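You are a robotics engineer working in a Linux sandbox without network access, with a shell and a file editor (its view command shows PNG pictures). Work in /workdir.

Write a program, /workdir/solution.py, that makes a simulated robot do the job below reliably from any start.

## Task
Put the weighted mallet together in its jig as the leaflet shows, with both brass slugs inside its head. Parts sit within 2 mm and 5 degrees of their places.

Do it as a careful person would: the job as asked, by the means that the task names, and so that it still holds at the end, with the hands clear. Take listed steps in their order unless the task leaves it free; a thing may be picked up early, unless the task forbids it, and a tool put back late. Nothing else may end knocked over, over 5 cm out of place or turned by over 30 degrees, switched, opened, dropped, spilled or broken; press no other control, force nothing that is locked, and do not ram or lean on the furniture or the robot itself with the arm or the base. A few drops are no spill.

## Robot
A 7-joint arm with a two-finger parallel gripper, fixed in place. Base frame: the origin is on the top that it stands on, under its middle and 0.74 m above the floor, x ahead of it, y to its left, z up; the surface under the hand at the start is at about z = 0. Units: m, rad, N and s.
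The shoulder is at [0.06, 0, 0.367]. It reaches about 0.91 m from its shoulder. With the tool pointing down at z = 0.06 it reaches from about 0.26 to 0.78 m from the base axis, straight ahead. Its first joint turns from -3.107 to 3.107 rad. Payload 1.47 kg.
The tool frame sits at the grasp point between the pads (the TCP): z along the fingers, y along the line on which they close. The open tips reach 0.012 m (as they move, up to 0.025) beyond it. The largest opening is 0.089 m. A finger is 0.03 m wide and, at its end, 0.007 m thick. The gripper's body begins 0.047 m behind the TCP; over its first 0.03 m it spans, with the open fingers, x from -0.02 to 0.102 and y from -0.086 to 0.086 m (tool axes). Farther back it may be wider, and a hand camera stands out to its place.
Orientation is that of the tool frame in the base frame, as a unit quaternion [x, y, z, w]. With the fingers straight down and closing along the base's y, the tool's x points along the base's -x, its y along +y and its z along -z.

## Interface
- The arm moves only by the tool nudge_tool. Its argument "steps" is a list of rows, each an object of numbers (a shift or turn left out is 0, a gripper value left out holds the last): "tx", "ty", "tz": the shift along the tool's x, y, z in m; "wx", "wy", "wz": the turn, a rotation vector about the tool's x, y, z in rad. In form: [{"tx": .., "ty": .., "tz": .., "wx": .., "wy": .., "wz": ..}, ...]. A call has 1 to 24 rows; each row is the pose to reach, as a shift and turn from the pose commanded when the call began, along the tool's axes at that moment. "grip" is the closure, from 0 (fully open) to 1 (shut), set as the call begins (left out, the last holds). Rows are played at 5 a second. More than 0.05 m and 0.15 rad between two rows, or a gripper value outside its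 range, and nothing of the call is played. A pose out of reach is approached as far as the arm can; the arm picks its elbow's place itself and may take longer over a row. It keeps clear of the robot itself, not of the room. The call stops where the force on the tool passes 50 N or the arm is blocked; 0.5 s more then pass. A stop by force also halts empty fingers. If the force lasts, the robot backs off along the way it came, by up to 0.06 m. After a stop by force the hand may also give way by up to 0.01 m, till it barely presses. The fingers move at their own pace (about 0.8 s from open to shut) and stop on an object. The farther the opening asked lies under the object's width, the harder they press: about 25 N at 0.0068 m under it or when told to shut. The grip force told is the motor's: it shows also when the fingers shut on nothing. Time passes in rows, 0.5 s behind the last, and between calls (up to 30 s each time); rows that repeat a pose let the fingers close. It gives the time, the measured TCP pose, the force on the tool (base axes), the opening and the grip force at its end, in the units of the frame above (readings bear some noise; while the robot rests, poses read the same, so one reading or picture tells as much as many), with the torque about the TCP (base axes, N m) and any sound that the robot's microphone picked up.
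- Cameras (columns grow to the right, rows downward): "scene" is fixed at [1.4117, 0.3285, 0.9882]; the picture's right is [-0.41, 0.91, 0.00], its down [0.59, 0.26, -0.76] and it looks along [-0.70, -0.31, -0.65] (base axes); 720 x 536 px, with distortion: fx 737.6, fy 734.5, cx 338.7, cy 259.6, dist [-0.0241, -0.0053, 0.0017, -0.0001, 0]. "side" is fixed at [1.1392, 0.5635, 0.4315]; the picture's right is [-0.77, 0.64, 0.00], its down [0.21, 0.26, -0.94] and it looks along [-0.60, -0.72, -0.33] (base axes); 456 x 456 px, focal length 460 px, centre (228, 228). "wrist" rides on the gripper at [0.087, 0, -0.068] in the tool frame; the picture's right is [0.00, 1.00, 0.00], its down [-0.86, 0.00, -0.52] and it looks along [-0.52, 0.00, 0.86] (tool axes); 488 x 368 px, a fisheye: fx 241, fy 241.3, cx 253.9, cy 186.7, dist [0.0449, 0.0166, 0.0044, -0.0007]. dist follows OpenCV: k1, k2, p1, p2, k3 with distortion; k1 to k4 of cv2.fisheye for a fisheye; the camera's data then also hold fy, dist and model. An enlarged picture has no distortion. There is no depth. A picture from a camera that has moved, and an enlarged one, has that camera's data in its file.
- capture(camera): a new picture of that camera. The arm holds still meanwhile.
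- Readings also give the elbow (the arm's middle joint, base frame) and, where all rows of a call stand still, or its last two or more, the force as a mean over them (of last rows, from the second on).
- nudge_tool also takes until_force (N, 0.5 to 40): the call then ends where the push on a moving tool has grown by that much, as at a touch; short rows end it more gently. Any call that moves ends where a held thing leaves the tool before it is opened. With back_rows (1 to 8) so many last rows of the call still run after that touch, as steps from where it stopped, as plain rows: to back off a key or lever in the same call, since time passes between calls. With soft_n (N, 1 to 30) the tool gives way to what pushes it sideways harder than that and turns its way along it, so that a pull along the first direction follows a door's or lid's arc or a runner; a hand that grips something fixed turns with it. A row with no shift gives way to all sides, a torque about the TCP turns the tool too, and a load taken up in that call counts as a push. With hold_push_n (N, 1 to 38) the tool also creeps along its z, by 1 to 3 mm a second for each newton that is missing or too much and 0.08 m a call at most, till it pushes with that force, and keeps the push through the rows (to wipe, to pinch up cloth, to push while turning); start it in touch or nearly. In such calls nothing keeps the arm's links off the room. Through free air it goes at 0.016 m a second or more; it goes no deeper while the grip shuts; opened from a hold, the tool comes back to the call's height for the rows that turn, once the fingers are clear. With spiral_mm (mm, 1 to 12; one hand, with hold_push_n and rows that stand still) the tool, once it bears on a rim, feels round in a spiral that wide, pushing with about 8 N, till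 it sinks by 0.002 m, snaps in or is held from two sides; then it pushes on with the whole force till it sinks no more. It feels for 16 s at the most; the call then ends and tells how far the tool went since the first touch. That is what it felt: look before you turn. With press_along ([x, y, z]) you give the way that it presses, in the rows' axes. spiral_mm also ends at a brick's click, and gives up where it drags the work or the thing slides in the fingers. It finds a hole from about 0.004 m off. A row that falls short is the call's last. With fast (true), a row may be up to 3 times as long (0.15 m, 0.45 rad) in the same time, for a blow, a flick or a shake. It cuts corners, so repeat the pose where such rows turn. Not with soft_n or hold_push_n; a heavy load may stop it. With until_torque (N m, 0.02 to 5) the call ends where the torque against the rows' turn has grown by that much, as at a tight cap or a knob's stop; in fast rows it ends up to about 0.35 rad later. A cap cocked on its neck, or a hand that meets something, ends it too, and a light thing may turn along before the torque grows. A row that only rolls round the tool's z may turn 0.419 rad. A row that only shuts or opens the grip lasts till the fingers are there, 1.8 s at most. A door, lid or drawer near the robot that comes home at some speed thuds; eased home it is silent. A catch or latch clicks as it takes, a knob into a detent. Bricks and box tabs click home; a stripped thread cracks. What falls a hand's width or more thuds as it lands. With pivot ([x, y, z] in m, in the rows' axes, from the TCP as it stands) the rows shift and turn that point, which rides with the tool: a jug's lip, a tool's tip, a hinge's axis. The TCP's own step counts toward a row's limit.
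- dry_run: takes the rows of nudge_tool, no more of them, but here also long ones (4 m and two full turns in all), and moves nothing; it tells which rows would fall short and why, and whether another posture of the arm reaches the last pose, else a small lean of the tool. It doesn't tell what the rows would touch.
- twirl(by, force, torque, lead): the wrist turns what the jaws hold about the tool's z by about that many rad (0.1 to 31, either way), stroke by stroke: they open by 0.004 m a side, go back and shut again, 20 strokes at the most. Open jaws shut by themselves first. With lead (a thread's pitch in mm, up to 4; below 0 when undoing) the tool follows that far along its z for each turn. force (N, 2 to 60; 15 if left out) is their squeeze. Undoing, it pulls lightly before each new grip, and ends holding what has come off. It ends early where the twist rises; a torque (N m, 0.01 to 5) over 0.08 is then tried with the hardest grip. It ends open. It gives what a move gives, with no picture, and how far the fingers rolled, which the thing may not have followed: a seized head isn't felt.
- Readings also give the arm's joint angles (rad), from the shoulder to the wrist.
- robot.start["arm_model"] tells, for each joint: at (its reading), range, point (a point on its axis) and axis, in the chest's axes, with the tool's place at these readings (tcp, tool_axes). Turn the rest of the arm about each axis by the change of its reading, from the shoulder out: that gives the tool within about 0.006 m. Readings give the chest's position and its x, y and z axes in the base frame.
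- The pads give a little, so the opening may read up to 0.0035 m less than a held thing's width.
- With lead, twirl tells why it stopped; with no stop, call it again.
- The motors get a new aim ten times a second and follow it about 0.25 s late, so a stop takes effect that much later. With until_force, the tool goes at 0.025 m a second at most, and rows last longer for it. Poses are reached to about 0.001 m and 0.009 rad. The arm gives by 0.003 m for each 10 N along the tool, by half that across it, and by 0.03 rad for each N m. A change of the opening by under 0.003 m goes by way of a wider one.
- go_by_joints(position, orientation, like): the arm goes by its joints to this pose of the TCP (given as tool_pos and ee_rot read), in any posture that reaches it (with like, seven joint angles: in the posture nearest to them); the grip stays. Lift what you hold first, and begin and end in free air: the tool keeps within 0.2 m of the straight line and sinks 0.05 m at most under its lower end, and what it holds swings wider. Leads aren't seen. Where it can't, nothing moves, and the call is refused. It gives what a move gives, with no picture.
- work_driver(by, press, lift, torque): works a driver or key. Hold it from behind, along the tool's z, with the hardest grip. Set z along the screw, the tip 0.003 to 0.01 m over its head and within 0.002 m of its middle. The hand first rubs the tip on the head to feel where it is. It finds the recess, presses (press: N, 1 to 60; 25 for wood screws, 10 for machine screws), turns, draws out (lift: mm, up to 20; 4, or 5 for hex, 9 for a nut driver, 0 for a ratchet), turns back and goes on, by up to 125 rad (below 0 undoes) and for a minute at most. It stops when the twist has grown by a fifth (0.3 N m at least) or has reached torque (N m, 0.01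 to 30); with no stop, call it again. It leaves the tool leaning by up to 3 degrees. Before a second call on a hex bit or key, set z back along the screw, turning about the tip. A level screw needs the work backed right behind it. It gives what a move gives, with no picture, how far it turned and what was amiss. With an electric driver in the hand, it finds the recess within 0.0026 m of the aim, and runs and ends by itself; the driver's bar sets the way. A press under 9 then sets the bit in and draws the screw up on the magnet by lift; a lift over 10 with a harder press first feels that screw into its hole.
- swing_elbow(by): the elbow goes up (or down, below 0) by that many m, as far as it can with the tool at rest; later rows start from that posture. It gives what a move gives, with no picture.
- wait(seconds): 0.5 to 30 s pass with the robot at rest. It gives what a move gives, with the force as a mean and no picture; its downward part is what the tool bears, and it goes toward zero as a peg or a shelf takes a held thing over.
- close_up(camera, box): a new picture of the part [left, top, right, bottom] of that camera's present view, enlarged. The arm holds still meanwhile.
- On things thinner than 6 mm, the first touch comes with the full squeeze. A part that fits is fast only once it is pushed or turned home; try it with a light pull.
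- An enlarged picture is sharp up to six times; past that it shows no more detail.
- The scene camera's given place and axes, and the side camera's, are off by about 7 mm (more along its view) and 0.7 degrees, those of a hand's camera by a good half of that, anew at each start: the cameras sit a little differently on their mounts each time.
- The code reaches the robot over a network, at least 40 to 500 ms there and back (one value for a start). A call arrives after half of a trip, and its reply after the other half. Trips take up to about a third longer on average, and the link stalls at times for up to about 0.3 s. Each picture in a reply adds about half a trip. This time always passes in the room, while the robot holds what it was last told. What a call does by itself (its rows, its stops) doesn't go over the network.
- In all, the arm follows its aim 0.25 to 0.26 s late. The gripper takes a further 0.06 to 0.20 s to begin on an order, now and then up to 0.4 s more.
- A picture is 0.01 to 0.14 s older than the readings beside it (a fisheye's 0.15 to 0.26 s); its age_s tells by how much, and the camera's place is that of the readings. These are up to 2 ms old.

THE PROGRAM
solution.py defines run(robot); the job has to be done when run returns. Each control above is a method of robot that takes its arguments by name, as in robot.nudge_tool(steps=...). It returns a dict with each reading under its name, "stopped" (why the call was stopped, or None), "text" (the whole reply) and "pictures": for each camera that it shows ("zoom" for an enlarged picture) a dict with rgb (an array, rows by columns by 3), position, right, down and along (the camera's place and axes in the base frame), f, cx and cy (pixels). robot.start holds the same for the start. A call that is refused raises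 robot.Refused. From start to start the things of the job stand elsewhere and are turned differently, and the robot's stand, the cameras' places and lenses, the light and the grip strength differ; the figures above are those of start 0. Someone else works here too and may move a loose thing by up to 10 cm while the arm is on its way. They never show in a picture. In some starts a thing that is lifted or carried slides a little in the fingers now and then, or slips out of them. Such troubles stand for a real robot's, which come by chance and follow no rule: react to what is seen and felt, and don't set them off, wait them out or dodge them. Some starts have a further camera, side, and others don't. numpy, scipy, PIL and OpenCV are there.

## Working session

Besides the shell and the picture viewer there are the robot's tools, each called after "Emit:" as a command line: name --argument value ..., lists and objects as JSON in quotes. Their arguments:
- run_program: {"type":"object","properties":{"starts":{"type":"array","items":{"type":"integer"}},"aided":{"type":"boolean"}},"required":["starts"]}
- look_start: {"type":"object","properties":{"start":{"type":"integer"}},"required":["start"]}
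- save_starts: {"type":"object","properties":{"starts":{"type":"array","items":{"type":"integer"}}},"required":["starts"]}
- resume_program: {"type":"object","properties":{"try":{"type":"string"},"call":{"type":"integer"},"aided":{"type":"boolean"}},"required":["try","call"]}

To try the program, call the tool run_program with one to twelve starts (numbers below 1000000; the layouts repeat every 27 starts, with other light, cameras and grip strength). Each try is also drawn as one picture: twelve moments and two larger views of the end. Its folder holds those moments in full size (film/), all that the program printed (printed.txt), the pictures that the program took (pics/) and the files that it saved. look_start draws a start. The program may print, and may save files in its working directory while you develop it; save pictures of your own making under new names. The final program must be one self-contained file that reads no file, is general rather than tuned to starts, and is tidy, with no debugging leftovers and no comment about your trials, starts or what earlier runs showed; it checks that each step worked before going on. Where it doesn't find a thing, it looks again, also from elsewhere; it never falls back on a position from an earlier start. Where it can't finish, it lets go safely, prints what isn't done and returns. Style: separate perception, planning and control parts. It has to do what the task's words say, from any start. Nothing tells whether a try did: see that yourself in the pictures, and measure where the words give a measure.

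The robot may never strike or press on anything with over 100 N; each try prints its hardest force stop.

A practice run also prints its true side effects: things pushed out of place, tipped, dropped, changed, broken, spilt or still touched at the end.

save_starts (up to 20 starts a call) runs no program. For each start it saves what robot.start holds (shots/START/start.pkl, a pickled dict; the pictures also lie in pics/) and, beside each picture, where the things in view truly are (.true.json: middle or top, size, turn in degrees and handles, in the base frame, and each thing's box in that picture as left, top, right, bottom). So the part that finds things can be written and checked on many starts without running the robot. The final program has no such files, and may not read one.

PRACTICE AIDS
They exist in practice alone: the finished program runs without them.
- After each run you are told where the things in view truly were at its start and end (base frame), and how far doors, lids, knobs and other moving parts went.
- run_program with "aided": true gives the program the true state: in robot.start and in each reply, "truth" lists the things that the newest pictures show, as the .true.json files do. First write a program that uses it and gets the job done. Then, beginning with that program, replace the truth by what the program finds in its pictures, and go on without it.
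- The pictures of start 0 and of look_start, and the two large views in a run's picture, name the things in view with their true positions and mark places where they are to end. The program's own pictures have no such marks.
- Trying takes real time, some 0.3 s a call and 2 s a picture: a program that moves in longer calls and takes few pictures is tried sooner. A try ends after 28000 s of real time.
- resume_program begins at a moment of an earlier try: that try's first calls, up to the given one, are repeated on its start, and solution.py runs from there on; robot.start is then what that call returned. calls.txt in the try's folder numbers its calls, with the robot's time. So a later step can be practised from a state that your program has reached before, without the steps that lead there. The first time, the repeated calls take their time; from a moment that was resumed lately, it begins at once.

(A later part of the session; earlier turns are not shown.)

```bash
cd /workdir && cat src/e_eyes.py; cat debug.py; cat sum.sh show.sh
```

```text
# =============================================================================
# Perception: using the cameras and keeping the world up to date
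# =============================================================================

class Eyes:
    """Takes pictures and enters what they show into the world. It never moves the arm."""

    def __init__(self, robot, arm, kinematics, world):
        self.robot, self.arm, self.kinematics, self.world = robot, arm, kinematics, world
        self.mount, self.mount_doubt = np.eye(4), 0.012
        self.sightings = []
        self.tints = {}
        self.first = {camera: self._view(camera, picture) for camera, picture in robot.start['pictures'].items()}
        self.overviews = list(self.first.values())

    # ---- pictures

    def _view(self, camera, picture, is_enlarged=False):
        """A view from a picture. A camera's first few wide pictures tell its colour cast."""
        given = self.arm.pose @ CAMERA_MOUNT
        _, centres, radii = self.kinematics.link_balls(self.arm.joints)
        blinds = STAND + [Box(pose_of(centre), np.zeros(3), 0.85 * radius) for centre, radius in zip(centres[0], radii)]
        blinds += [box.at(self.arm.pose) for box in hand_blinds(self.arm.opening)]
        if camera == 'wrist':
            view = View(picture, given @ self.mount @ inverse(given), blinds, self.mount_doubt)
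        else:
            view = View(picture, np.eye(4), [box.grown(0.01) for box in blinds], 0.025)
        if not is_enlarged and len(self.tints.setdefault(camera, [])) < 5:
            self.tints[camera].append(view.bench_tint())
        view.camera, view.is_enlarged = camera, is_enlarged
        view.balance(np.median(self.tints[camera], 0))
        return view

    def wide(self, camera='wrist'):
        return self._view(camera, self.robot.capture(camera=camera)['pictures'][camera])

    def corrected(self, view):
        """A wide view of the hand's camera, set right by what is now known of its mount."""
        view.pose, view.doubt = view.given_pose @ self.mount, self.mount_doubt
        return view

    def close(self, points, camera='wrist', margin=0.008):
        """An enlarged view of these points, or None if they are outside the camera's picture."""
        lens = copy.copy(self.first[camera])
        if camera == 'wrist':
            lens.pose = self.arm.pose @ CAMERA_MOUNT @ self.mount
        size = np.array([lens.width, lens.height])
        pixels = lens.project(points)
        low, high = np.clip(pixels.min(0), 0, size), np.clip(pixels.max(0), 0, size)
        if np.any(high - low < 1):
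            return None
        half = np.max(high - low) / 2 + margin * lens.focal[0] / np.linalg.norm(points.mean(0) - lens.eye)
        half = np.minimum(max(half, 36), size / 2)
        middle = np.clip((low + high) / 2, half, size - half)
        box = [int(value) for value in np.r_[middle - half, middle + half]]
        return self._view(camera, self.robot.close_up(camera=camera, box=box)['pictures']['zoom'], is_enlarged=True)

    # ---- the jig and its surroundings

    def spot_jig(self, views):
        pose, score = max((find_jig(view) for view in views), key=lambda found: found[1])
        if score > 0.3:
            self.world.jig = pose
        return score > 0.3

    def spot_backdrop(self, views):
        """Enters wall and leaflet; tells whether the leaflet's outline was plain to see."""
        near = [view for view in views if view.doubt < 0.01]
        fit = find_leaflet(near if len(near) > 2 else views, self.world.jig)
        is_plain = fit.count > 60 and fit.support > 0.4
        if is_plain or self.world.leaflet is None:
            self.world.leaflet = fit.pose
            self.world.wall = find_wall(views, fit.pose) if is_plain else None
        return is_plain

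    def sight_jig(self, wide):
        """Measures the jig from the present pose, and from all such views the hand camera's mount."""
        guess = self.world.jig
        if not self.sightings:
            found, score = find_jig(wide)
            guess = found if score > 0.3 else guess
        corners = moved(guess, STOPS.corners)
        views = [wide] + list(filter(None, [self.close(corners[:-8], margin=0.02)]))
        blinds = self.world.backdrop() + [box for thing in self.world.things() for box in thing.boxes()]
        guess = fit_resting(STOPS, guess, views, 0.004 + self.mount_doubt, blinds).pose
        fit = fit_outline(STOPS, guess, views, [0.02] * 3 + [0.05] * 3, blinds=blinds, reach=0.004)
        if fit.count < 80 or fit.support < 0.5:
            return False
        self.sightings.append((wide.given_pose, wide.pose, fit))
        self.mount, self.world.jig, doubt = solve_mount(self.sightings, self.world.jig)
        self.mount_doubt = min(2.5 * doubt, 0.012)
        return True

    def is_bench(self, points):
        """At which of these points the overviews showed bench."""
        return sum((2 * view.looks(points, 'bench') - 1) * view.shows(points, self.world.backdrop())
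                   for view in self.overviews) > 0

    def bench_points(self):
        """Points just over the bench and the jig, all over the part of it where the job's things may lie."""
        steps = np.arange(-0.88, 0.89, 0.04)
        points = np.array([point for point in grid(steps, steps, [0]) + SHOULDER * (1, 1, 0)
                           if self.world.is_workplace(point)])
        is_bench = self.is_bench(points)
        points = points[np.linalg.norm(points[:, None] - points[is_bench], axis=2).min(1) < 0.06] + Z * 0.016
        return points[np.min([box.distance(points) for box in STAND + self.world.backdrop()], axis=0) > 0.02]

    # ---- the loose things

    def scan(self, view):
        """Checks the known things against a wide view, and enters those that it newly shows."""
        world = self.world
        for thing in filter(None, [world.rack] + world.loose):
            if view.camera == 'wrist' and not self._is_still_there(thing, view):
                world.forget(thing)
        wanted = [shape for shape in (CHEEK, CORE, HANDLE, SLUG, DOWEL)
                  if world.missing(shape) and not (world.fallen and world.fallen.shape is shape)]
        if DOWEL in wanted:
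            self._enter_dowels(view)
        for shape in wanted:
            if shape is not DOWEL:
                self._enter_parts(shape, view)

    def _is_still_there(self, thing, view):
        """Whether the view leaves a thing standing, if not quite where it was; it is moved if it shows it better."""
        distance = np.linalg.norm(thing.position - view.eye)
        blinds, doubt = self.world.blinds(but=[thing]), view.doubt + 0.006 * distance
        share, seen = presence(view, thing.shape, thing.pose, blinds)
        if thing.shape.size.min() * view.focal[0] / distance < 9 or seen < 0.4:
            return True
        if share > 0.8 and (doubt > thing.doubt or len(self.world.companions(thing)) > 1):
            return True
        fit = fit_resting(thing.shape, thing.pose, [view], 0.005 + thing.doubt + view.doubt, blinds)
        if presence(view, thing.shape, fit.pose, blinds)[0] < 0.6:
            return False
        if fit.support > 0.5 and thing is not self.world.rack:
            thing.pose, thing.doubt = fit.pose, doubt
        return True

    def _enter_dowels(self, view):
        """Finds the rack if need be, and the dowels that stand in it."""
        world = self.world
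        pose = world.rack.pose if world.rack else spot_rack(view, world)
        if pose is None or not view.shows(pose[:3, 3], world.backdrop())[0]:
            return
        rack = world.rack or Thing(RACK, pose, 0.01)
        slots = [slot for slot in RACK_SLOTS if not any(gap(pose @ slot, thing.pose)[0] < 0.02 for thing in world.loose)]
        if world.rack and not any(presence(view, DOWEL, pose @ slot, rack.boxes())[0] > 0.3 for slot in slots):
            return
        close = self.close(moved(pose, np.vstack([RACK.corners, RACK.corners + Z * 0.04])), view.camera, 0.02)
        if close is None:
            return
        dowels = [box for slot in RACK_SLOTS for box in DOWEL.boxes_at(pose @ slot)]
        fit = fit_resting(RACK, pose, [close], 0.012, world.blinds(but=[rack]) + dowels)
        if fit.count < 20 or fit.support < 0.35:
            return
        rack.pose, rack.doubt = fit.pose, view.doubt + 0.006 * np.linalg.norm(rack.position - view.eye)
        for slot in slots:
            blinds = world.blinds(but=[rack]) + rack.boxes()
            fit = fit_resting(DOWEL, rack.pose @ slot, [close], 0.006, blinds)
            share, seen = presence(close, DOWEL, fit.pose, blinds)
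            if share > 0.7 and seen > 0.4 and gap(fit.pose, rack.pose @ slot)[0] < 0.008 and world.missing(DOWEL):
                world.rack = rack
                world.loose.append(Thing(DOWEL, fit.pose, rack.doubt))

    def _enter_parts(self, shape, view):
        world, radius = self.world, shape.size.max() / 2
        blobs = [blob for blob in blobs_in(view, shape, world) if stands_free(view, blob.place, radius, world)]
        for blob in sorted(blobs, key=lambda blob: np.linalg.norm(blob.place - view.eye))[:6]:
            if not world.missing(shape):
                break
            if np.count_nonzero(blob.mask) > 400 and match_blob(view, shape, blob, world)[1] < 0.45:
                continue
            outline = np.argwhere(blob.mask & ~ndimage.binary_erosion(blob.mask))[:, ::-1]
            close = self.close(view.on_level(outline, blob.place[2]), view.camera, 0.015)
            pose, score = self._best_match(shape, close, blob.place)
            if score > 0.72:
                world.loose.append(Thing(shape, pose, view.doubt + 0.004 * np.linalg.norm(blob.place - view.eye)))

    def _best_match(self, shape, view, place, but=()):
        blobs = [] if view is None else blobs_in(view, shape, self.world, but)
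        return max((match_blob(view, shape, blob, self.world, but) for blob in blobs
                    if np.linalg.norm((blob.place - place)[:2]) < 0.015 + shape.size.max() / 3),
                   key=lambda match: match[1], default=(None, 0.0))

    def measure(self, thing, wide):
        """Takes a loose part's exact pose from close by; tells whether that worked."""
        shape, blinds = thing.shape, self.world.blinds(but=[thing])
        close = self.close(moved(thing.pose, shape.corners), margin=0.012)
        if close is None:
            return False
        views = [close, wide] if shape.size.max() > 0.1 else [close]
        fit = fit_resting(shape, thing.pose, views, 0.004 + thing.doubt, blinds)
        if fit.support < 0.7 and not self.world.is_racked(thing):
            pose, score = self._best_match(shape, views[-1], thing.position, but=[thing])
            if score > 0.6:
                fit = max(fit, fit_resting(shape, pose, views, 0.004, blinds), key=lambda option: option.support)
        if fit.count < 20 or fit.support < 0.5 or presence(close, shape, fit.pose, blinds)[0] < 0.7:
            share, seen = presence(close, shape, thing.pose, blinds)
            return thing.doubt <= self.mount_doubt and (share > 0.85 or seen < 0.2)
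        by = fit.pose[:3, 3] - thing.position
        for other in self.world.companions(thing):
            other.pose, other.doubt = shifted(other.pose, by), min(other.doubt, 0.002)
        thing.pose, thing.doubt = fit.pose, self.mount_doubt
        return True

    def suspects(self, shape, wide):
        """The places at which a wide view shows something of the shape's colour that is not known."""
        blobs = blobs_in(wide, shape, self.world, least=0.15)
        return [blob.place for blob in sorted(blobs, key=lambda blob: -blob.area)
                if stands_free(wide, blob.place, shape.size.max() / 2, self.world)]

    def around(self, shape, place):
        """An enlarged view of all that a part lying about this place can cover."""
        reach = shape.size.max() / 2 + 0.02
        return self.close(place + np.vstack([circle(reach, 0), circle(reach, 0.05)]))

    def fallen(self, shape, place, views):
        """The part that lies about this place, however tilted; or None."""
        fit = fit_fallen(shape, place, views, self.world)
        shares, seen = np.array([presence(view, shape, fit.pose, self.world.blinds()) for view in views]).T
        if fit.count < 50 or fit.support < 0.55 or shares @ seen < 0.7 * seen.sum() or shape.lowest(fit.pose) < -0.0025:
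            return None
        return Thing(shape, fit.pose, self.mount_doubt)

    # ---- parts in the hand and in the jig

    def _views_of(self, shape, pose):
        close = self.close(moved(pose, shape.corners), margin=0.012)
        return [] if close is None else [close, self.wide()] if shape.size.max() > 0.1 else [close]

    def held(self, shape, in_hand):
        """The pose in the tool's frame of the part that is held about so, or None if it isn't to be made out."""
        tool = self.arm.pose
        views = self._views_of(shape, tool @ in_hand)
        if not views:
            return None
        fit = fit_held(shape, tool @ in_hand, tool[:3, :3], views, self.world)
        return inverse(tool) @ fit.pose if fit.count >= 20 and fit.support > 0.45 else None

    def seated(self, shape, seat):
        """The pose of the part that sits at this seat in the jig, or None if there is none or it isn't home."""
        views = self._views_of(shape, seat)
        return fit_seated(shape, seat, views, self.world) if views else None


# ---- development only
import time as _time, pickle as _pickle, traceback as _tb
np.set_printoptions(precision=1, suppress=True, linewidth=200)
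_S = dict(t=0.0, truth=[], n=0, log=[], pics=0)


class _Spy:
    def __init__(self, robot):
        self._r = robot; self.start = robot.start; self.Refused = robot.Refused; self._see(robot.start)
    def _see(self, r):
        _S['t'] = r.get('time', _S['t']); _S['truth'] = r.get('truth') or _S['truth']
    def __getattr__(self, name):
        def call(**kw):
            _S['n'] += 1
            try: r = getattr(self._r, name)(**kw)
            except self.Refused as e:
                P('REFUSED', name, e, [np.round(v, 3).tolist() for v in kw.values()] if name == 'go_by_joints' else '', 'from', _S['job'].hand.arm.pose[:3,3].round(3).tolist(), _S['job'].hand.arm.joints.round(3).tolist()); raise
            self._see(r)
            if r.get('stopped'): P('   stop', name, r['stopped'], 'F', r.get('ft_force'))
            if 'would fall short' in r: P('   dry', r['would fall short'][:150])
            for k in r:
                if 'sound' in k or 'hear' in k or 'microphone' in k: P('   SOUND', k, r[k])
            return r
        return call


def P(*a):
    with open('dbg.txt', 'a') as f: _print(f"[{_S['n']} {_S['t']:.0f}s]", *a, file=f)


_print = print
def print(*a):
    P('!!', *a); _print(*a)


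def _err(shape, pose):
    c = [np.array(t['centre']) for t in _S['truth'] if t['name'].split()[-1] == shape.name]
    return min(((pose[:3, 3] - p) * 1e3 for p in c), key=np.linalg.norm) if c else None


def _wrap(owner, name, after):
    old = owner[name] if isinstance(owner, dict) else getattr(owner, name)
    def new(*a, **k):
        t = _time.process_time(); r = old(*a, **k); _S['cpu'] = _time.process_time() - t
        after(r, *a, **k); return r
    if isinstance(owner, dict): owner[name] = new
    else: setattr(owner, name, new)


def _lastfit(r, shape, guess, views, *a, **k):
    _S['fit', shape.name] = _S['last'] = (r, guess, views)
def _fs(shape=None):
    f = _S.get(('fit', shape.name) if shape else 'last', (Fit(None),))[0]; return 'sup %.2f n %d' % (f.support, f.count)
def _keep(tag, shape):
    if ('fit', shape.name) not in _S: return
    fit, guess, views = _S['fit', shape.name]
    _S['log'].append(dict(tag=tag, n=_S['n'], shape=shape.name, guess=guess, pose=fit.pose, views=[(v.given_pose, v.pose, [(b.pose, b.half, b.rounding) for b in v.blinds], v.focal) for v in views],
                          tint=np.median(_S['job'].eyes.tints['wrist'], 0), tool=_S['job'].hand.arm.pose, truth=_S['truth'],
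                          world=[(b.pose, b.half, b.rounding) for b in _S['job'].world.blinds()]))
def _scan(r, eyes, view):
    now = {id(t): t for t in eyes.world.things() if t not in eyes.world.built}; old = _S.get('known', {})
    new = [f'+{t.shape.name}{t.position[:2].round(3).tolist()}{"" if abs(t.pose[2,2])>.9 else "LYING"} e{_err(t.shape, t.pose)}' for k, t in now.items() if k not in old]
    new += [f'-{t.shape.name}' for k, t in old.items() if k not in now and k != _S.get('taken')]
    _S['known'] = now
    if new: P('scan', view.camera, 'cpu %.1f' % _S['cpu'], ' '.join(new))
def _take(r, hand, thing, pick):
    if r: _S['taken'] = id(thing)
    P('take', thing.shape.name, r, 'tilt %.0f' % (np.arccos(min(-pick.path[2][2, 2], 1)) / DEG), 'w %.1f' % (hand.arm.opening * 1e3), 'cost %.1f' % pick.cost, 'tight' * (pick.hold.play < 0.005))
def _held(r, eyes, shape, in_hand):
    _keep('held', shape); P('  held', _fs(shape), None if r is None else (twist_to(in_hand, r)[[0, 1, 2, 4]] * 1e3, 'e', _err(shape, eyes.arm.pose @ r)))
def _seated(r, eyes, shape, pose):
    if shape is not SLUG: _keep('seated', shape)
    P('  seated', shape.name, r is not None, *(() if shape is SLUG else (_fs(shape), twist_to(pose, _S['fit', shape.name][0].pose) * 1e3)))
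def _measure(r, eyes, thing, wide):
    _keep('measure', thing.shape); P('  measure', r, _fs(thing.shape), 'e', _err(thing.shape, thing.pose))
def _fallen(r, eyes, shape, place, views):
    w = eyes.world
    if ('fit', shape.name) in _S:
        _S['fit', shape.name] = (_S['ff'], pose_of(place), views); _keep('fallen', shape)
        _S['log'][-1]['things'] = [(t.shape.name, t.pose, t.doubt, t in w.built) for t in w.things()]; _S['log'][-1]['fix'] = (w.jig, w.leaflet, w.wall)
    f = _S['ff']; t = [t for t in _S['truth'] if t['name'].endswith(shape.name)]
    t = min(t, key=lambda t: np.linalg.norm(t['centre'] - place)) if t else {}
    P('  fallen', shape.name, r is not None, 'sup %.2f n %d' % (f.support, f.count), 'jig', (inverse(w.jig) @ f.pose)[:3, 3] * 1e3, 'tilt %.0f' % (np.arccos(abs(f.pose[2, 2])) / DEG), 'e', _err(shape, f.pose), 'true tilt', t.get('tilt'), 'cpu %.1f' % _S['cpu'])
def _backdrop(r, eyes, views):
    w = eyes.world; l = inverse(w.jig) @ w.leaflet; a = inverse(w.jig) @ w.wall if w.wall is not None else np.eye(4)
    P('backdrop', r, _fs(), 'leaflet', (l[:2, 3] * 1e3), round(yaw_of(l) / DEG), 'e', _err(LEAFLET, w.leaflet @ pose_of((0, 0, .133))), 'wall', round(np.linalg.norm(a[:2, 3]), 3), round(yaw_of(a) / DEG), 'cpu %.1f' % _S['cpu'])
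_wrap(globals(), 'fit_outline', _lastfit)
_wrap(globals(), 'fit_held', lambda r, shape, guess, tool, views, w: _lastfit(r, shape, guess, views))
_wrap(Eyes, 'scan', _scan); _wrap(Hand, 'take', _take); _wrap(Eyes, 'held', _held); _wrap(Eyes, 'seated', _seated); _wrap(Eyes, 'measure', _measure); _wrap(Eyes, 'spot_backdrop', _backdrop)
_wrap(Eyes, 'sight_jig', lambda r, e, v: P('sight', r, _fs(), twist_to(np.eye(4), e.mount) * 1e3, 'jig', e.world.jig[:2, 3] * 1e3, '%.2f' % (yaw_of(e.world.jig) / DEG), 'doubt %.1f' % (e.mount_doubt * 1e3)))
_wrap(Job, '__init__', lambda r, job, robot: _S.update(job=job))
_wrap(globals(), 'fit_fallen', lambda r, *a: _S.update(ff=r)); _wrap(Eyes, 'fallen', _fallen)
_wrap(Eyes, 'suspects', lambda r, e, shape, v: P('  suspects', v.camera, shape.name, [p[:2].round(3).tolist() for p in r[:4]]))
_wrap(Planner, 'detour', lambda r, p, thing, *a: P('  detour', thing.shape.name, r[0] is not None, 'cpu %.0f' % _S['cpu']))
_old_open = Arm.set_opening
def _open(arm, opening):
    job = _S['job']
    if job.hand.load and opening > 0:
        P('  release at', (inverse(job.world.jig) @ arm.pose @ job.hand.load.pose)[:3, 3] * 1e3, 'F', arm.force)
    _old_open(arm, opening)
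Arm.set_opening = _open
DROPS = 0.0
_rng = None
_old_bring = Hand.bring
def _bring(hand, berth):
    """test only: lose the part somewhere on its way"""
    global _rng
    _rng = _rng or np.random.default_rng(int(abs(hand.world.jig[0, 3]) * 1e7) % 100000)
    key = ('dropped', len(_S['job'].done))
    if key not in _S and _rng.random() < DROPS:
        _S[key] = True
        place = hand.access_to(berth)
        if place:
            share = min(_rng.uniform(0, 1.25), 1)
            route = hand.planner.route(hand.arm.joints, place.joints, hand.balls())
            if route is not None:
                nodes = np.vstack([hand.arm.joints, route]); d = np.r_[0, np.cumsum(distance_of(nodes[1:], nodes[:-1]))]
                q = np.array([np.interp(share * d[-1], d, nodes[:, k]) for k in range(7)])
                hand.travel(hand.planner.kinematics.forward(q)[0][0], q)
                P('DROP', hand.load.shape.name, 'share %.2f' % share, (inverse(hand.world.jig) @ hand.arm.pose @ hand.load.pose)[:3, 3] * 1e3)
                _old_open(hand.arm, hand.load.width + 0.012); _old_open(hand.arm, 0); hand.check_load()
    return _old_bring(hand, berth)
Hand.bring = _bring
_run = run
def run(robot):
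    t = _time.time()
    try: _run(_Spy(robot))
    except Exception: P('CRASH', _tb.format_exc()[-1500:])
    _pickle.dump(_S['log'], open('log.pkl', 'wb'))
    P('end real %.0f cpu %.0f' % (_time.time() - t, _time.process_time()))
#!/bin/bash
# short summary of runs: sum.sh 016
for d in $(ls -d runs/$1_start* | sort -t t -k3 -n); do n=$(basename $d); echo "== $n  stops $(grep -c '   stop' $d/dbg.txt) helds $(grep -c '  held' $d/dbg.txt) None $(grep -c 'held.*None' $d/dbg.txt) refused $(grep -c REFUSED $d/dbg.txt) $(grep 'end real' $d/dbg.txt)"; ./show.sh $n ${2:-140} | grep -E '!!|CRASH|DROP|detour|fallen|seated handle' | grep -v 'put together' | head -${3:-12}; done
#!/bin/bash
sed 's/array//g; s/nudge_tool stopped in //; s/: the force on the tool changed by as much as was asked; the commanded pose now lies on the row.s line, as far along as the tool got//; s/; the commanded pose is now the measured one//; s/[][(),'"'"']//g; s/  */ /g' runs/$1/dbg.txt | cut -c1-${2:-170}
```

```bash
cd /workdir && cat src/d_finding.py
```

```text
# =============================================================================
# Perception: finding the things
# =============================================================================

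ON_LEVEL = np.array([1, 1, 1e-3, 1e-3, 1e-3, 1])     # frees a resting thing to slide and to turn only


def search_level(views, marks, cell, yaws, around, radius):
    """The flat pose at which marked points best show their colours.

    marks are rows of (points on one level, colour, weight); a weight below 0 asks for another colour.
    """
    size = max(np.linalg.norm(points[:, :2], axis=1).max() for points, _, _ in marks)
    half = int(size / cell) + 2
    steps = np.arange(-int(radius / cell) - half, int(radius / cell) + half + 1) * cell
    xs, ys = np.meshgrid(around[0] + steps, around[1] + steps)
    evidence = []
    for points, colour, _ in marks:
        places = np.column_stack([xs.ravel(), ys.ravel(), np.full(xs.size, points[0, 2])])
        votes, voters = np.zeros(xs.size), np.full(xs.size, 0.2)
        for view in views:
            seen = np.flatnonzero(view.shows(places, bare=True))
            seen = seen[view.shows(places[seen])]
            if len(seen):
                votes[seen] += 2 * view.looks(places[seen], colour) - 1
                voters[seen] += 1
        evidence.append((votes / voters).reshape(xs.shape).astype(np.float32))
    too_far = np.hypot(xs - around[0], ys - around[1]) > radius
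    best = (-np.inf, None)
    for yaw in yaws:
        score = np.zeros(xs.shape, np.float32)
        for (points, _, weight), layer in zip(marks, evidence):
            kernel = np.zeros((2 * half + 1, 2 * half + 1), np.float32)
            u, v = np.round(moved(flat_pose(0, 0, 0, yaw), points)[:, :2] / cell).astype(int).T + half
            np.add.at(kernel, (v, u), weight / len(points))
            score += cv2.filter2D(layer, -1, kernel)
        score[too_far] = -np.inf
        top = np.unravel_index(score.argmax(), score.shape)
        if score[top] > best[0]:
            best = (score[top], flat_pose(xs[top], ys[top], 0, yaw))
    return best[1]


def frame_points(x0, x1, y0, y1, level, step):
    """Points along the four sides of a rectangle."""
    xs, ys = (np.linspace(a, b, int((b - a) / step) + 2) for a, b in ((x0, x1), (y0, y1)))
    return np.vstack([grid(xs, (y0, y1), [level]), grid((x0, x1), ys, [level])])


def find_jig(view):
    """The jig's pose and a score, from the pattern of its blue stops on the grey plate."""
    count, _, sizes, centres = cv2.connectedComponentsWithStats((view.mask('blue') > 0.6).astype(np.uint8))
    largest = [k for k in np.argsort(-sizes[:, 4]) if k and sizes[k, 4] > 12][:25]
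    if len(largest) < 2:
        return None, 0.0
    blobs = view.on_level(centres[largest], 0.018)[:, :2]
    pattern = np.vstack([grid((-0.029, 0.029), (-0.0625, 0.0625)), [(0.237, 0)]])
    blue = np.array([box.pose[:3, 3] + Z * box.half[2] for box in STOPS.boxes + STOPS.boxes[-1:] * 3])
    grey = grid(np.linspace(0.06, 0.2, 5), (-0.06, 0, 0.06), [JIG_TOP])
    bench = frame_points(-0.08, 0.29, -0.11, 0.11, 0, 0.05)
    best = (None, 0.0)
    for a, b in itertools.permutations(blobs, 2):
        for p, q in itertools.combinations(pattern, 2):
            if abs(np.linalg.norm(b - a) - np.linalg.norm(q - p)) < 0.015:
                pose = flat_pose(0, 0, 0, np.arctan2(*(b - a)[::-1]) - np.arctan2(*(q - p)[::-1]))
                pose[:2, 3] = (a + b) / 2 - pose[:2, :2] @ (p + q) / 2
                score = np.prod([np.mean(view.looks(moved(pose, points), colour) * view.shows(moved(pose, points)))
                                 for points, colour in ((blue, 'blue'), (grey, 'grey'), (bench, 'bench'))])
                if score > best[1] and np.linalg.norm(pose[:2, 3] - SHOULDER[:2]) < FARTHEST:
                    best = (pose, score)
    if best[0] is None:
        return best
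    fit = fit_outline(STOPS, best[0], [view], 0.02 * ON_LEVEL * (1, 1, 1, 1, 1, 5), reach=0.008)
    return fit.pose, best[1] * fit.support


def find_leaflet(views, jig):
    """The fit of the leaflet: a white board that leans back, with bench before it."""
    marks = []
    for up in (0.01, 0.1, 0.2, 0.29):
        marks.append((moved(BOARD_POSE, grid(np.linspace(-0.195, 0.195, 14), [up], [0])), 'paper', 1))
        marks.append((moved(BOARD_POSE, grid((-0.235, 0.235), [up], [0])), 'paper', -0.5))
    marks.append((moved(BOARD_POSE, grid(np.linspace(-0.19, 0.19, 14), [0.335], [0])), 'paper', -1))
    marks.append((grid(np.linspace(-0.19, 0.19, 14), [-0.12], [0]), 'bench', 2))
    fit = Fit(search_level(views, marks, 0.0125, np.arange(0, 360, 5) * DEG, jig[:3, 3], 0.6))
    for reach in (0.025, 0.012):
        fit = fit_outline(LEAFLET, fit.pose, views, 0.02 * ON_LEVEL * (1, 1, 1, 1, 1, 4), reach=reach)
    return fit


def find_wall(views, leaflet):
    """The foot of the wooden wall behind the leaflet, as a pose with y into the wall; or None."""
    along = np.linspace(-0.9, 0.9, 37)
    marks = np.vstack([grid(along, [-0.03], [0]), grid(along, [0], (0.02, 0.07))])
    poses = np.array([leaflet @ flat_pose(0, back, 0, yaw * DEG)
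                      for back in np.arange(0.09, 0.33, 0.012) for yaw in np.arange(-24, 25, 1.5)])
    points = (marks @ poses[:, :3, :3].swapaxes(1, 2) + poses[:, None, :3, 3]).reshape(-1, 3)
    total = np.zeros(len(poses))
    for view in views:
        seen = view.shows(points, LEAFLET.boxes_at(leaflet))
        bench, wood = ((view.looks(points, colour) * seen).reshape(len(poses), -1) for colour in ('bench', 'maple'))
        total += (bench[:, :len(along)] * wood[:, len(along):].reshape(len(poses), len(along), 2).min(2)).sum(1)
    return poses[total.argmax()] if total.max() > 3 else None


@dataclass
class Blob:
    """A patch of one colour in a view."""
    mask: np.ndarray
    place: np.ndarray       # on the bench
    area: float             # across the line of sight


def colour_in(view, shape):
    """The colour that a shape has in a view; small as it is in a wide one, brass pales."""
    return 'yellowish' if shape is SLUG and not view.is_enlarged else shape.colour


def unexplained(view, shape, world, but=()):
    """The pixels that have the shape's colour and belong to nothing known."""
    mask = (view.mask(colour_in(view, shape)) > 0.55).astype(np.uint8)
    known = [thing for thing in world.things(but) if thing.shape.colour in (shape.colour, 'maple', 'brass')]
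    mask[view.silhouette([box.grown(thing.doubt + 0.001).corners() for thing in known for box in thing.boxes()
                          if view.shows(box.pose[:3, 3], border=-150, bare=True)[0]])] = 0
    return cv2.morphologyEx(mask, cv2.MORPH_OPEN, np.ones((3, 3), np.uint8))


def blobs_in(view, shape, world, but=(), least=0.25):
    """The unexplained patches of about the shape's size, or down to the least share of its smallest face."""
    _, labels, sizes, centres = cv2.connectedComponentsWithStats(unexplained(view, shape, world, but), connectivity=4)
    faces, found = np.prod(shape.size) / shape.size, []
    for k in np.flatnonzero(sizes[1:, 4] > 10) + 1:
        place = view.on_level(centres[k], shape.size.min() / 2)[0]
        area = sizes[k, 4] * (np.linalg.norm(place - view.eye) / view.focal[0]) ** 2
        if (least * faces.min() < area < 1.8 * np.linalg.norm(faces) and world.is_workplace(place)
                and view.shows(place, world.backdrop())[0]):
            found.append(Blob(ndimage.binary_fill_holes(labels == k), place, area))
    return found


def overlap(view, shape, pose, blob, blinds=None):
    """Shared area over joint area of a blob and a shape's silhouette, leaving out what is hidden."""
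    drawn = view.silhouette([moved(pose, shape.corners[piece]) for piece in shape.pieces])
    extra = np.argwhere(drawn & ~blob.mask)[:, ::-1]
    missed = len(extra)
    if missed and blinds is not None:
        some = extra[::max(missed // 200, 1)]
        missed *= 0.3 + 0.7 * np.mean(view.shows(view.on_level(some, pose[2, 3]), blinds, border=-1))
    return np.count_nonzero(drawn & blob.mask) / (np.count_nonzero(blob.mask) + missed)


def match_blob(view, shape, blob, world, but=()):
    """The resting pose of the shape that suits a blob best, and a score from 0 to 1."""
    pixels = np.argwhere(blob.mask)[:, ::-1]
    blinds, options = world.blinds(but), []
    for number, rest in enumerate(shape.rests):
        level = world.floor_under(blob.place) - shape.lowest(pose_of(rotation=rest))
        points = view.on_level(pixels[::max(len(pixels) // 400, 1)], level)[:, :2].astype(np.float32)
        middle, _, angle = cv2.minAreaRect(points)
        yaws = angle + np.arange(0, 360 if shape is HANDLE else 180, 90 if shape.size.max() > 0.1 else 15)
        poses = [flat_pose(*middle, level, yaw * DEG) @ pose_of(rotation=rest)
                 for yaw in ([0] if shape.is_round and not number else yaws)]
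        poses.sort(key=lambda pose: -overlap(view, shape, pose, blob))
        if shape is CORE:
            poses[1] = nudged(poses[0], np.r_[0, 0, 0, Z * np.pi / 2])
        for pose in poses[:2 if shape in (CORE, HANDLE) else 1]:
            if overlap(view, shape, pose, blob, blinds) > 0.35:
                fit = fit_resting(shape, pose, [view], 0.008, blinds)
                score = 0.75 * overlap(view, shape, fit.pose, blob, blinds) + 0.25 * fit.support
                options.append((fit.pose, score - 0.03 * (number > 0)))
    return max(options, key=lambda option: option[1], default=(None, 0.0))


def fit_resting(shape, guess, views, reach, blinds):
    """Fits a thing that rests on its support."""
    spin = 1e-3 if shape.is_round and abs(guess[2, 2]) > 0.7 else 15
    return fit_outline(shape, guess, views, 0.02 * ON_LEVEL * (1, 1, 1, 1, 1, spin), blinds=blinds, reach=reach)


def stands_free(view, place, radius, world):
    """Whether there is bench or jig round a place, as there is round a part of this job."""
    ring = circle(radius + 0.03, 0) + np.r_[place[:2], 0]
    ring = ring[view.shows(ring, world.blinds())]
    on_jig = np.array([world.floor_under(point) > 0 for point in ring])
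    return len(ring) > 4 and np.mean((view.looks(ring, 'bench') > 0.5) | on_jig) > 0.55


def spot_rack(view, world):
    """A rough pose of the rack, a grey bar under something like a dowel; or None."""
    top = grid(np.linspace(-0.078, 0.078, 9), (-0.015, 0.015), [0.011])
    around = frame_points(-0.105, 0.105, -0.044, 0.044, 0, 0.035)
    frames = np.array([flat_pose(0, 0, 0.011, yaw) @ pose_of(-slot[:3, 3] * X)
                       for yaw in np.arange(0, 360, 6) * DEG for slot in RACK_SLOTS[:2]])
    offsets = np.vstack([top, around]) @ frames[:, :3, :3].swapaxes(1, 2) + frames[:, None, :3, 3]
    best, highest = None, 0.4
    for blob in blobs_in(view, DOWEL, world):
        foot = view.on_level(np.argwhere(blob.mask)[:, ::-1].mean(0), 0.042)[0] * (1, 1, 0)
        points = (offsets + foot).reshape(-1, 3)
        seen = view.shows(points, world.backdrop() + world.fixtures()).reshape(len(frames), -1)
        grey, wood, bench = (view.looks(points, colour).reshape(seen.shape) for colour in ('grey', 'maple', 'bench'))
        values = np.c_[np.maximum(grey, 0.7 * wood)[:, :len(top)], bench[:, len(top):]]
        values = np.where(seen, values, 0.55)
        scores = values[:, :len(top)].mean(1) ** 2 * values[:, len(top):].mean(1)
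        if scores.max() > highest:
            best, highest = shifted(frames[scores.argmax()], foot), scores.max()
    return best


def presence(view, shape, pose, blinds):
    """The share of a thing's visible part that has its colour, and the share of it that is visible."""
    points = moved(pose, shape.inside)
    seen = view.shows(points, blinds)
    return (np.mean(view.looks(points[seen], colour_in(view, shape)) > 0.4) if seen.any() else 0.0), seen.mean()


def solve_mount(sightings, jig):
    """The error of the hand camera's mount and the jig's pose, from fits of the jig in several views.

    A sighting holds the camera's given pose, the pose that was taken for it, and the fit.
    """
    seen, weights = [], []
    for _, taken, fit in sightings:
        swing = np.block([[np.eye(3), np.cross(np.eye(3), taken[:3, 3] - fit.pose[:3, 3])], [np.zeros((3, 3)), np.eye(3)]])
        noise = swing @ np.diag([3e-4] * 3 + [1e-3] * 3) ** 2 @ swing.T
        covariance = np.linalg.inv(fit.information + np.eye(6)) + noise
        seen.append(inverse(taken) @ fit.pose)
        weights.append(np.linalg.cholesky(np.linalg.inv(covariance)).T)

    def poses(values):
        return nudged(np.eye(4), values[:6]), nudged(jig, np.r_[values[6:8], -jig[2, 3], 0, 0, values[8]])

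    def misses(values):
        mount, place = poses(values)
        return np.concatenate([weight @ twist_to(place, given @ mount @ local)
                               for (given, _, _), local, weight in zip(sightings, seen, weights)]
                              + [values[:6] / ([0.005] * 3 + [0.008] * 3)])

    solution = least_squares(misses, np.zeros(9), x_scale=1e-3, loss='soft_l1', f_scale=2)
    spread = np.sqrt(np.diag(np.linalg.inv(solution.jac.T @ solution.jac)))
    return *poses(solution.x), np.linalg.norm(spread[6:8])


def fit_between_pads(shape, guess, axes, views, blinds):
    """Fits a part that lies nearly as guessed between the pads; axes are the tool's."""
    return fit_outline(shape, guess, views, np.array([0.002, 0.0008, 0.002, 0.01, 0.04, 0.01]), axes, blinds, 0.005)


def fit_seated(shape, seat, views, world):
    """The pose of the part that sits at this seat in the jig, or None if there is none or it isn't home."""
    blinds = world.blinds()
    if shape is SLUG:
        return seat if is_slug_flush(seat, views[0], world) else None
    spread = {DOWEL: (0.0005, 0.0005, 0.01, 0.02, 0.02, 1e-4),
              HANDLE: (0.002, 0.002, 0.0003, 0.003, 0.003, 0.03)}.get(shape, (0.002, 0.002, 0.005, 0.04, 0.04, 0.03))
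    fit = fit_outline(shape, seat, views, np.array(spread), blinds=blinds, reach=0.004)
    is_plain = fit.count > 15 and fit.support > 0.6 and presence(views[0], shape, fit.pose, blinds)[0] > 0.6
    return fit.pose if is_plain and is_home(shape, fit.pose, seat) else None


def is_slug_flush(seat, view, world):
    """Whether there is brass in the core's hole and none beside it, as there would be if it stood out."""
    dowels = [box.grown(0.0015) for thing in world.built if thing.shape is DOWEL for box in thing.boxes()]
    top = moved(seat, np.vstack([circle(radius, 0.0115) for radius in (0.003, 0.0055, 0.0075)]))
    beside = moved(seat, circle(0.012, 0.0125, 48))
    top, beside = (view.looks(points, colour)[view.shows(points, dowels)]
                   for points, colour in ((top, 'yellowish'), (beside, 'brass')))
    return len(top) > 14 and np.mean(top > 0.4) > 0.7 and np.sum(beside > 0.5) < 6


def is_home(shape, pose, seat):
    """Whether a part sits at its seat. Its neighbours hold each part sideways, all but the handle's far end."""
    miss = inverse(seat) @ shape.nearest_turn(pose, seat)
    aside, high = {HANDLE: (0.0016, 0.002), DOWEL: (0.0025, 0.0025)}.get(shape, (0.003, 0.0018))
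    return np.hypot(*miss[:2, 3]) < aside and abs(miss[2, 3]) < high and gap(np.eye(4), miss)[1] < 4 * DEG


class Evidence:
    """What a view shows of a part whose pose is not known: where its colour is, and rays that must meet it."""

    def __init__(self, view, shape, place, radius, world):
        self.view, self.shape, self.blinds = view, shape, world.blinds()
        own = ndimage.binary_fill_holes(view.mask(colour_in(view, shape)) > 0.45)
        pixel_size = np.linalg.norm(place - view.eye) / view.focal[0]
        self.away = ndimage.distance_transform_edt(~own) * pixel_size
        _, labels, sizes, _ = cv2.connectedComponentsWithStats(unexplained(view, shape, world))
        is_small = np.hypot(sizes[:, 2], sizes[:, 3]) * pixel_size < 1.3 * np.linalg.norm(shape.size) + 0.01
        pixels = np.argwhere((labels > 0) & is_small[labels])[:, ::-1]
        rays = view.rays(pixels[::len(pixels) // 600 + 1]) if len(pixels) else np.empty((0, 3))
        nearest = view.eye + rays * (rays @ (place - view.eye))[:, None]
        keep = np.linalg.norm(nearest - place, axis=1) < radius
        keep[keep] = ~hidden(view.eye, nearest[keep], world.backdrop())
        self.rays = rays[keep][::keep.sum() // 60 + 1]

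    def misfit(self, poses, points):
        """For each pose: how far the part's points stray from its colour, plus how far the rays pass it by."""
        view, flat = self.view, points.reshape(-1, 3)
        u, v = np.round(view.project(flat)).astype(int).T
        stray = np.minimum(self.away[np.clip(v, 0, view.height - 1), np.clip(u, 0, view.width - 1)], 0.006)
        stray[stray > 0] *= np.where(view.shows(flat[stray > 0], self.blinds), 1, 0.05)
        passing = np.full((len(poses), len(self.rays)), 0.008)
        for box in self.shape.boxes:
            frames = poses @ box.pose
            way = np.abs(self.rays @ frames[:, :3, :3])
            moment = np.abs(np.cross((frames[:, None, :3, 3] - view.eye), self.rays) @ frames[:, :3, :3])
            extent = np.roll(way, 1, 2) * np.roll(box.half, 2) + np.roll(way, 2, 2) * np.roll(box.half, 1)
            passing = np.minimum(passing, ((moment - extent) / np.sqrt(1.0001 - way ** 2)).max(2) - box.rounding)
        return stray.reshape(len(poses), -1).mean(1) + np.maximum(passing, 0).sum(1) / max(len(self.rays), 1)


def seek_poses(shape, starts, evidence, spread, axes=np.eye(3), solids=()):
    """The few poses that suit the evidence best, found by ever smaller random steps from the best starts."""
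    random = np.random.default_rng(0)
    corners = shape.corners[np.concatenate(shape.pieces)]
    marks = np.vstack([points[random.permutation(len(points))[:28]] for points in (corners, shape.inside)])

    def misfit(poses):
        points = marks @ poses[:, :3, :3].swapaxes(1, 2) + poses[:, None, :3, 3]
        depth = np.min([points[..., 2]] + [box.distance(points) for box in solids], axis=0)
        return np.mean([view.misfit(poses, points) for view in evidence], 0) + np.maximum(-depth, 0).mean(1)

    poses = starts[np.argsort(misfit(starts))[:20]]
    for scale in np.geomspace(1, 0.05, 18):
        steps = random.normal(size=(len(poses), 16, 6)) * spread * scale
        steps[:, 0] = 0
        options = scattered(np.repeat(poses, 16, 0), steps.reshape(-1, 6), axes)
        misfits = misfit(options).reshape(len(poses), 16)
        poses = options[misfits.argmin(1) + 16 * np.arange(len(poses))]
    distinct = []
    for pose in poses[np.argsort(misfits.min(1))]:
        if not any(is_near(shape.nearest_turn(pose, other), other, 0.004, 0.15) for other in distinct):
            distinct.append(pose)
    return distinct[:4]


def fit_held(shape, guess, axes, views, world):
    """Fits a part in the hand, which may have slid and turned between the pads."""
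    fit = fit_between_pads(shape, guess, axes, views, world.blinds())
    if fit.support > 0.72:
        return fit
    spread = np.array([0.004, 0, 0.004, 0, 0.15, 0])
    starts = scattered(np.tile(guess, (600, 1, 1)), np.random.default_rng(0).normal(size=(600, 6)) * 2 * spread, axes)
    evidence = [Evidence(view, shape, guess[:3, 3], shape.size.max() / 2 + 0.02, world) for view in views]
    other = max((fit_between_pads(shape, pose, axes, views, world.blinds())
                 for pose in seek_poses(shape, starts, evidence, spread, axes)), key=lambda option: option.support)
    return other if other.support > fit.support + 0.08 else fit


def fit_fallen(shape, place, views, world):
    """Fits a part that lies near the place, however tilted and on whatever, to views from several sides."""
    radius, blinds, random = shape.size.max() / 2 + 0.04, world.blinds(), np.random.default_rng(0)
    evidence = [Evidence(view, shape, place, radius, world) for view in views]
    sights = [(seen.view.eye, unit(np.median(seen.rays, 0))) for seen in evidence if len(seen.rays) > 8]
    if len(sights) < 2:
        return Fit(pose_of(place))
    across = [np.eye(3) - np.outer(ray, ray) for _, ray in sights]
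    middle = np.linalg.solve(sum(across) + 0.01 * np.eye(3),
                             sum(part @ eye for part, (eye, _) in zip(across, sights)) + 0.01 * place)
    spread = np.r_[np.full(3, 0.002 + 0.03 * shape.size.max()), np.full(3, 0.25)]
    starts = np.array([pose_of(middle, turn(Z * yaw) @ rest) for yaw in np.arange(0, 360, 3) * DEG for rest in shape.rests])
    starts = np.concatenate([scattered(starts, random.normal(size=(len(starts), 6)) * spread * (1, 1, 1, tilt, tilt, 0))
                             for tilt in (0, 0, 0.5, 0.5, 1, 1, 2, 2, 3)])
    solids = [box for box in blinds if box.distance(middle) < radius]
    poses = seek_poses(shape, starts, evidence, spread, solids=solids)
    if shape is CORE:
        poses.append(poses[0] @ flat_pose(0, 0, 0, np.pi / 2))
    fit = max((fit_outline(shape, pose, views, 2 * spread, blinds=blinds, reach=0.005) for pose in poses),
              key=lambda option: option.support * min(option.count / 60, 1))
    if shape.is_round:
        axis = fit.pose[:3, 2]
        level = unit(np.cross(Z + 1e-6 * X, axis))
        fit.pose = pose_of(fit.pose[:3, 3], np.column_stack([np.cross(level, axis), level, axis]))
    flat = pose_of(fit.pose[:3, 3], swing_between(fit.pose[:3, :3] @ upmost_axis(fit.pose), Z) @ fit.pose[:3, :3])
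    flat = shifted(flat, Z * (world.floor_under(flat[:3, 3]) - shape.lowest(flat)))
    is_flat = is_near(flat, fit.pose, 0.002, 0.02 + 0.002 / shape.size.max())
    return fit_resting(shape, flat, views, 0.002, blinds) if is_flat else fit
```

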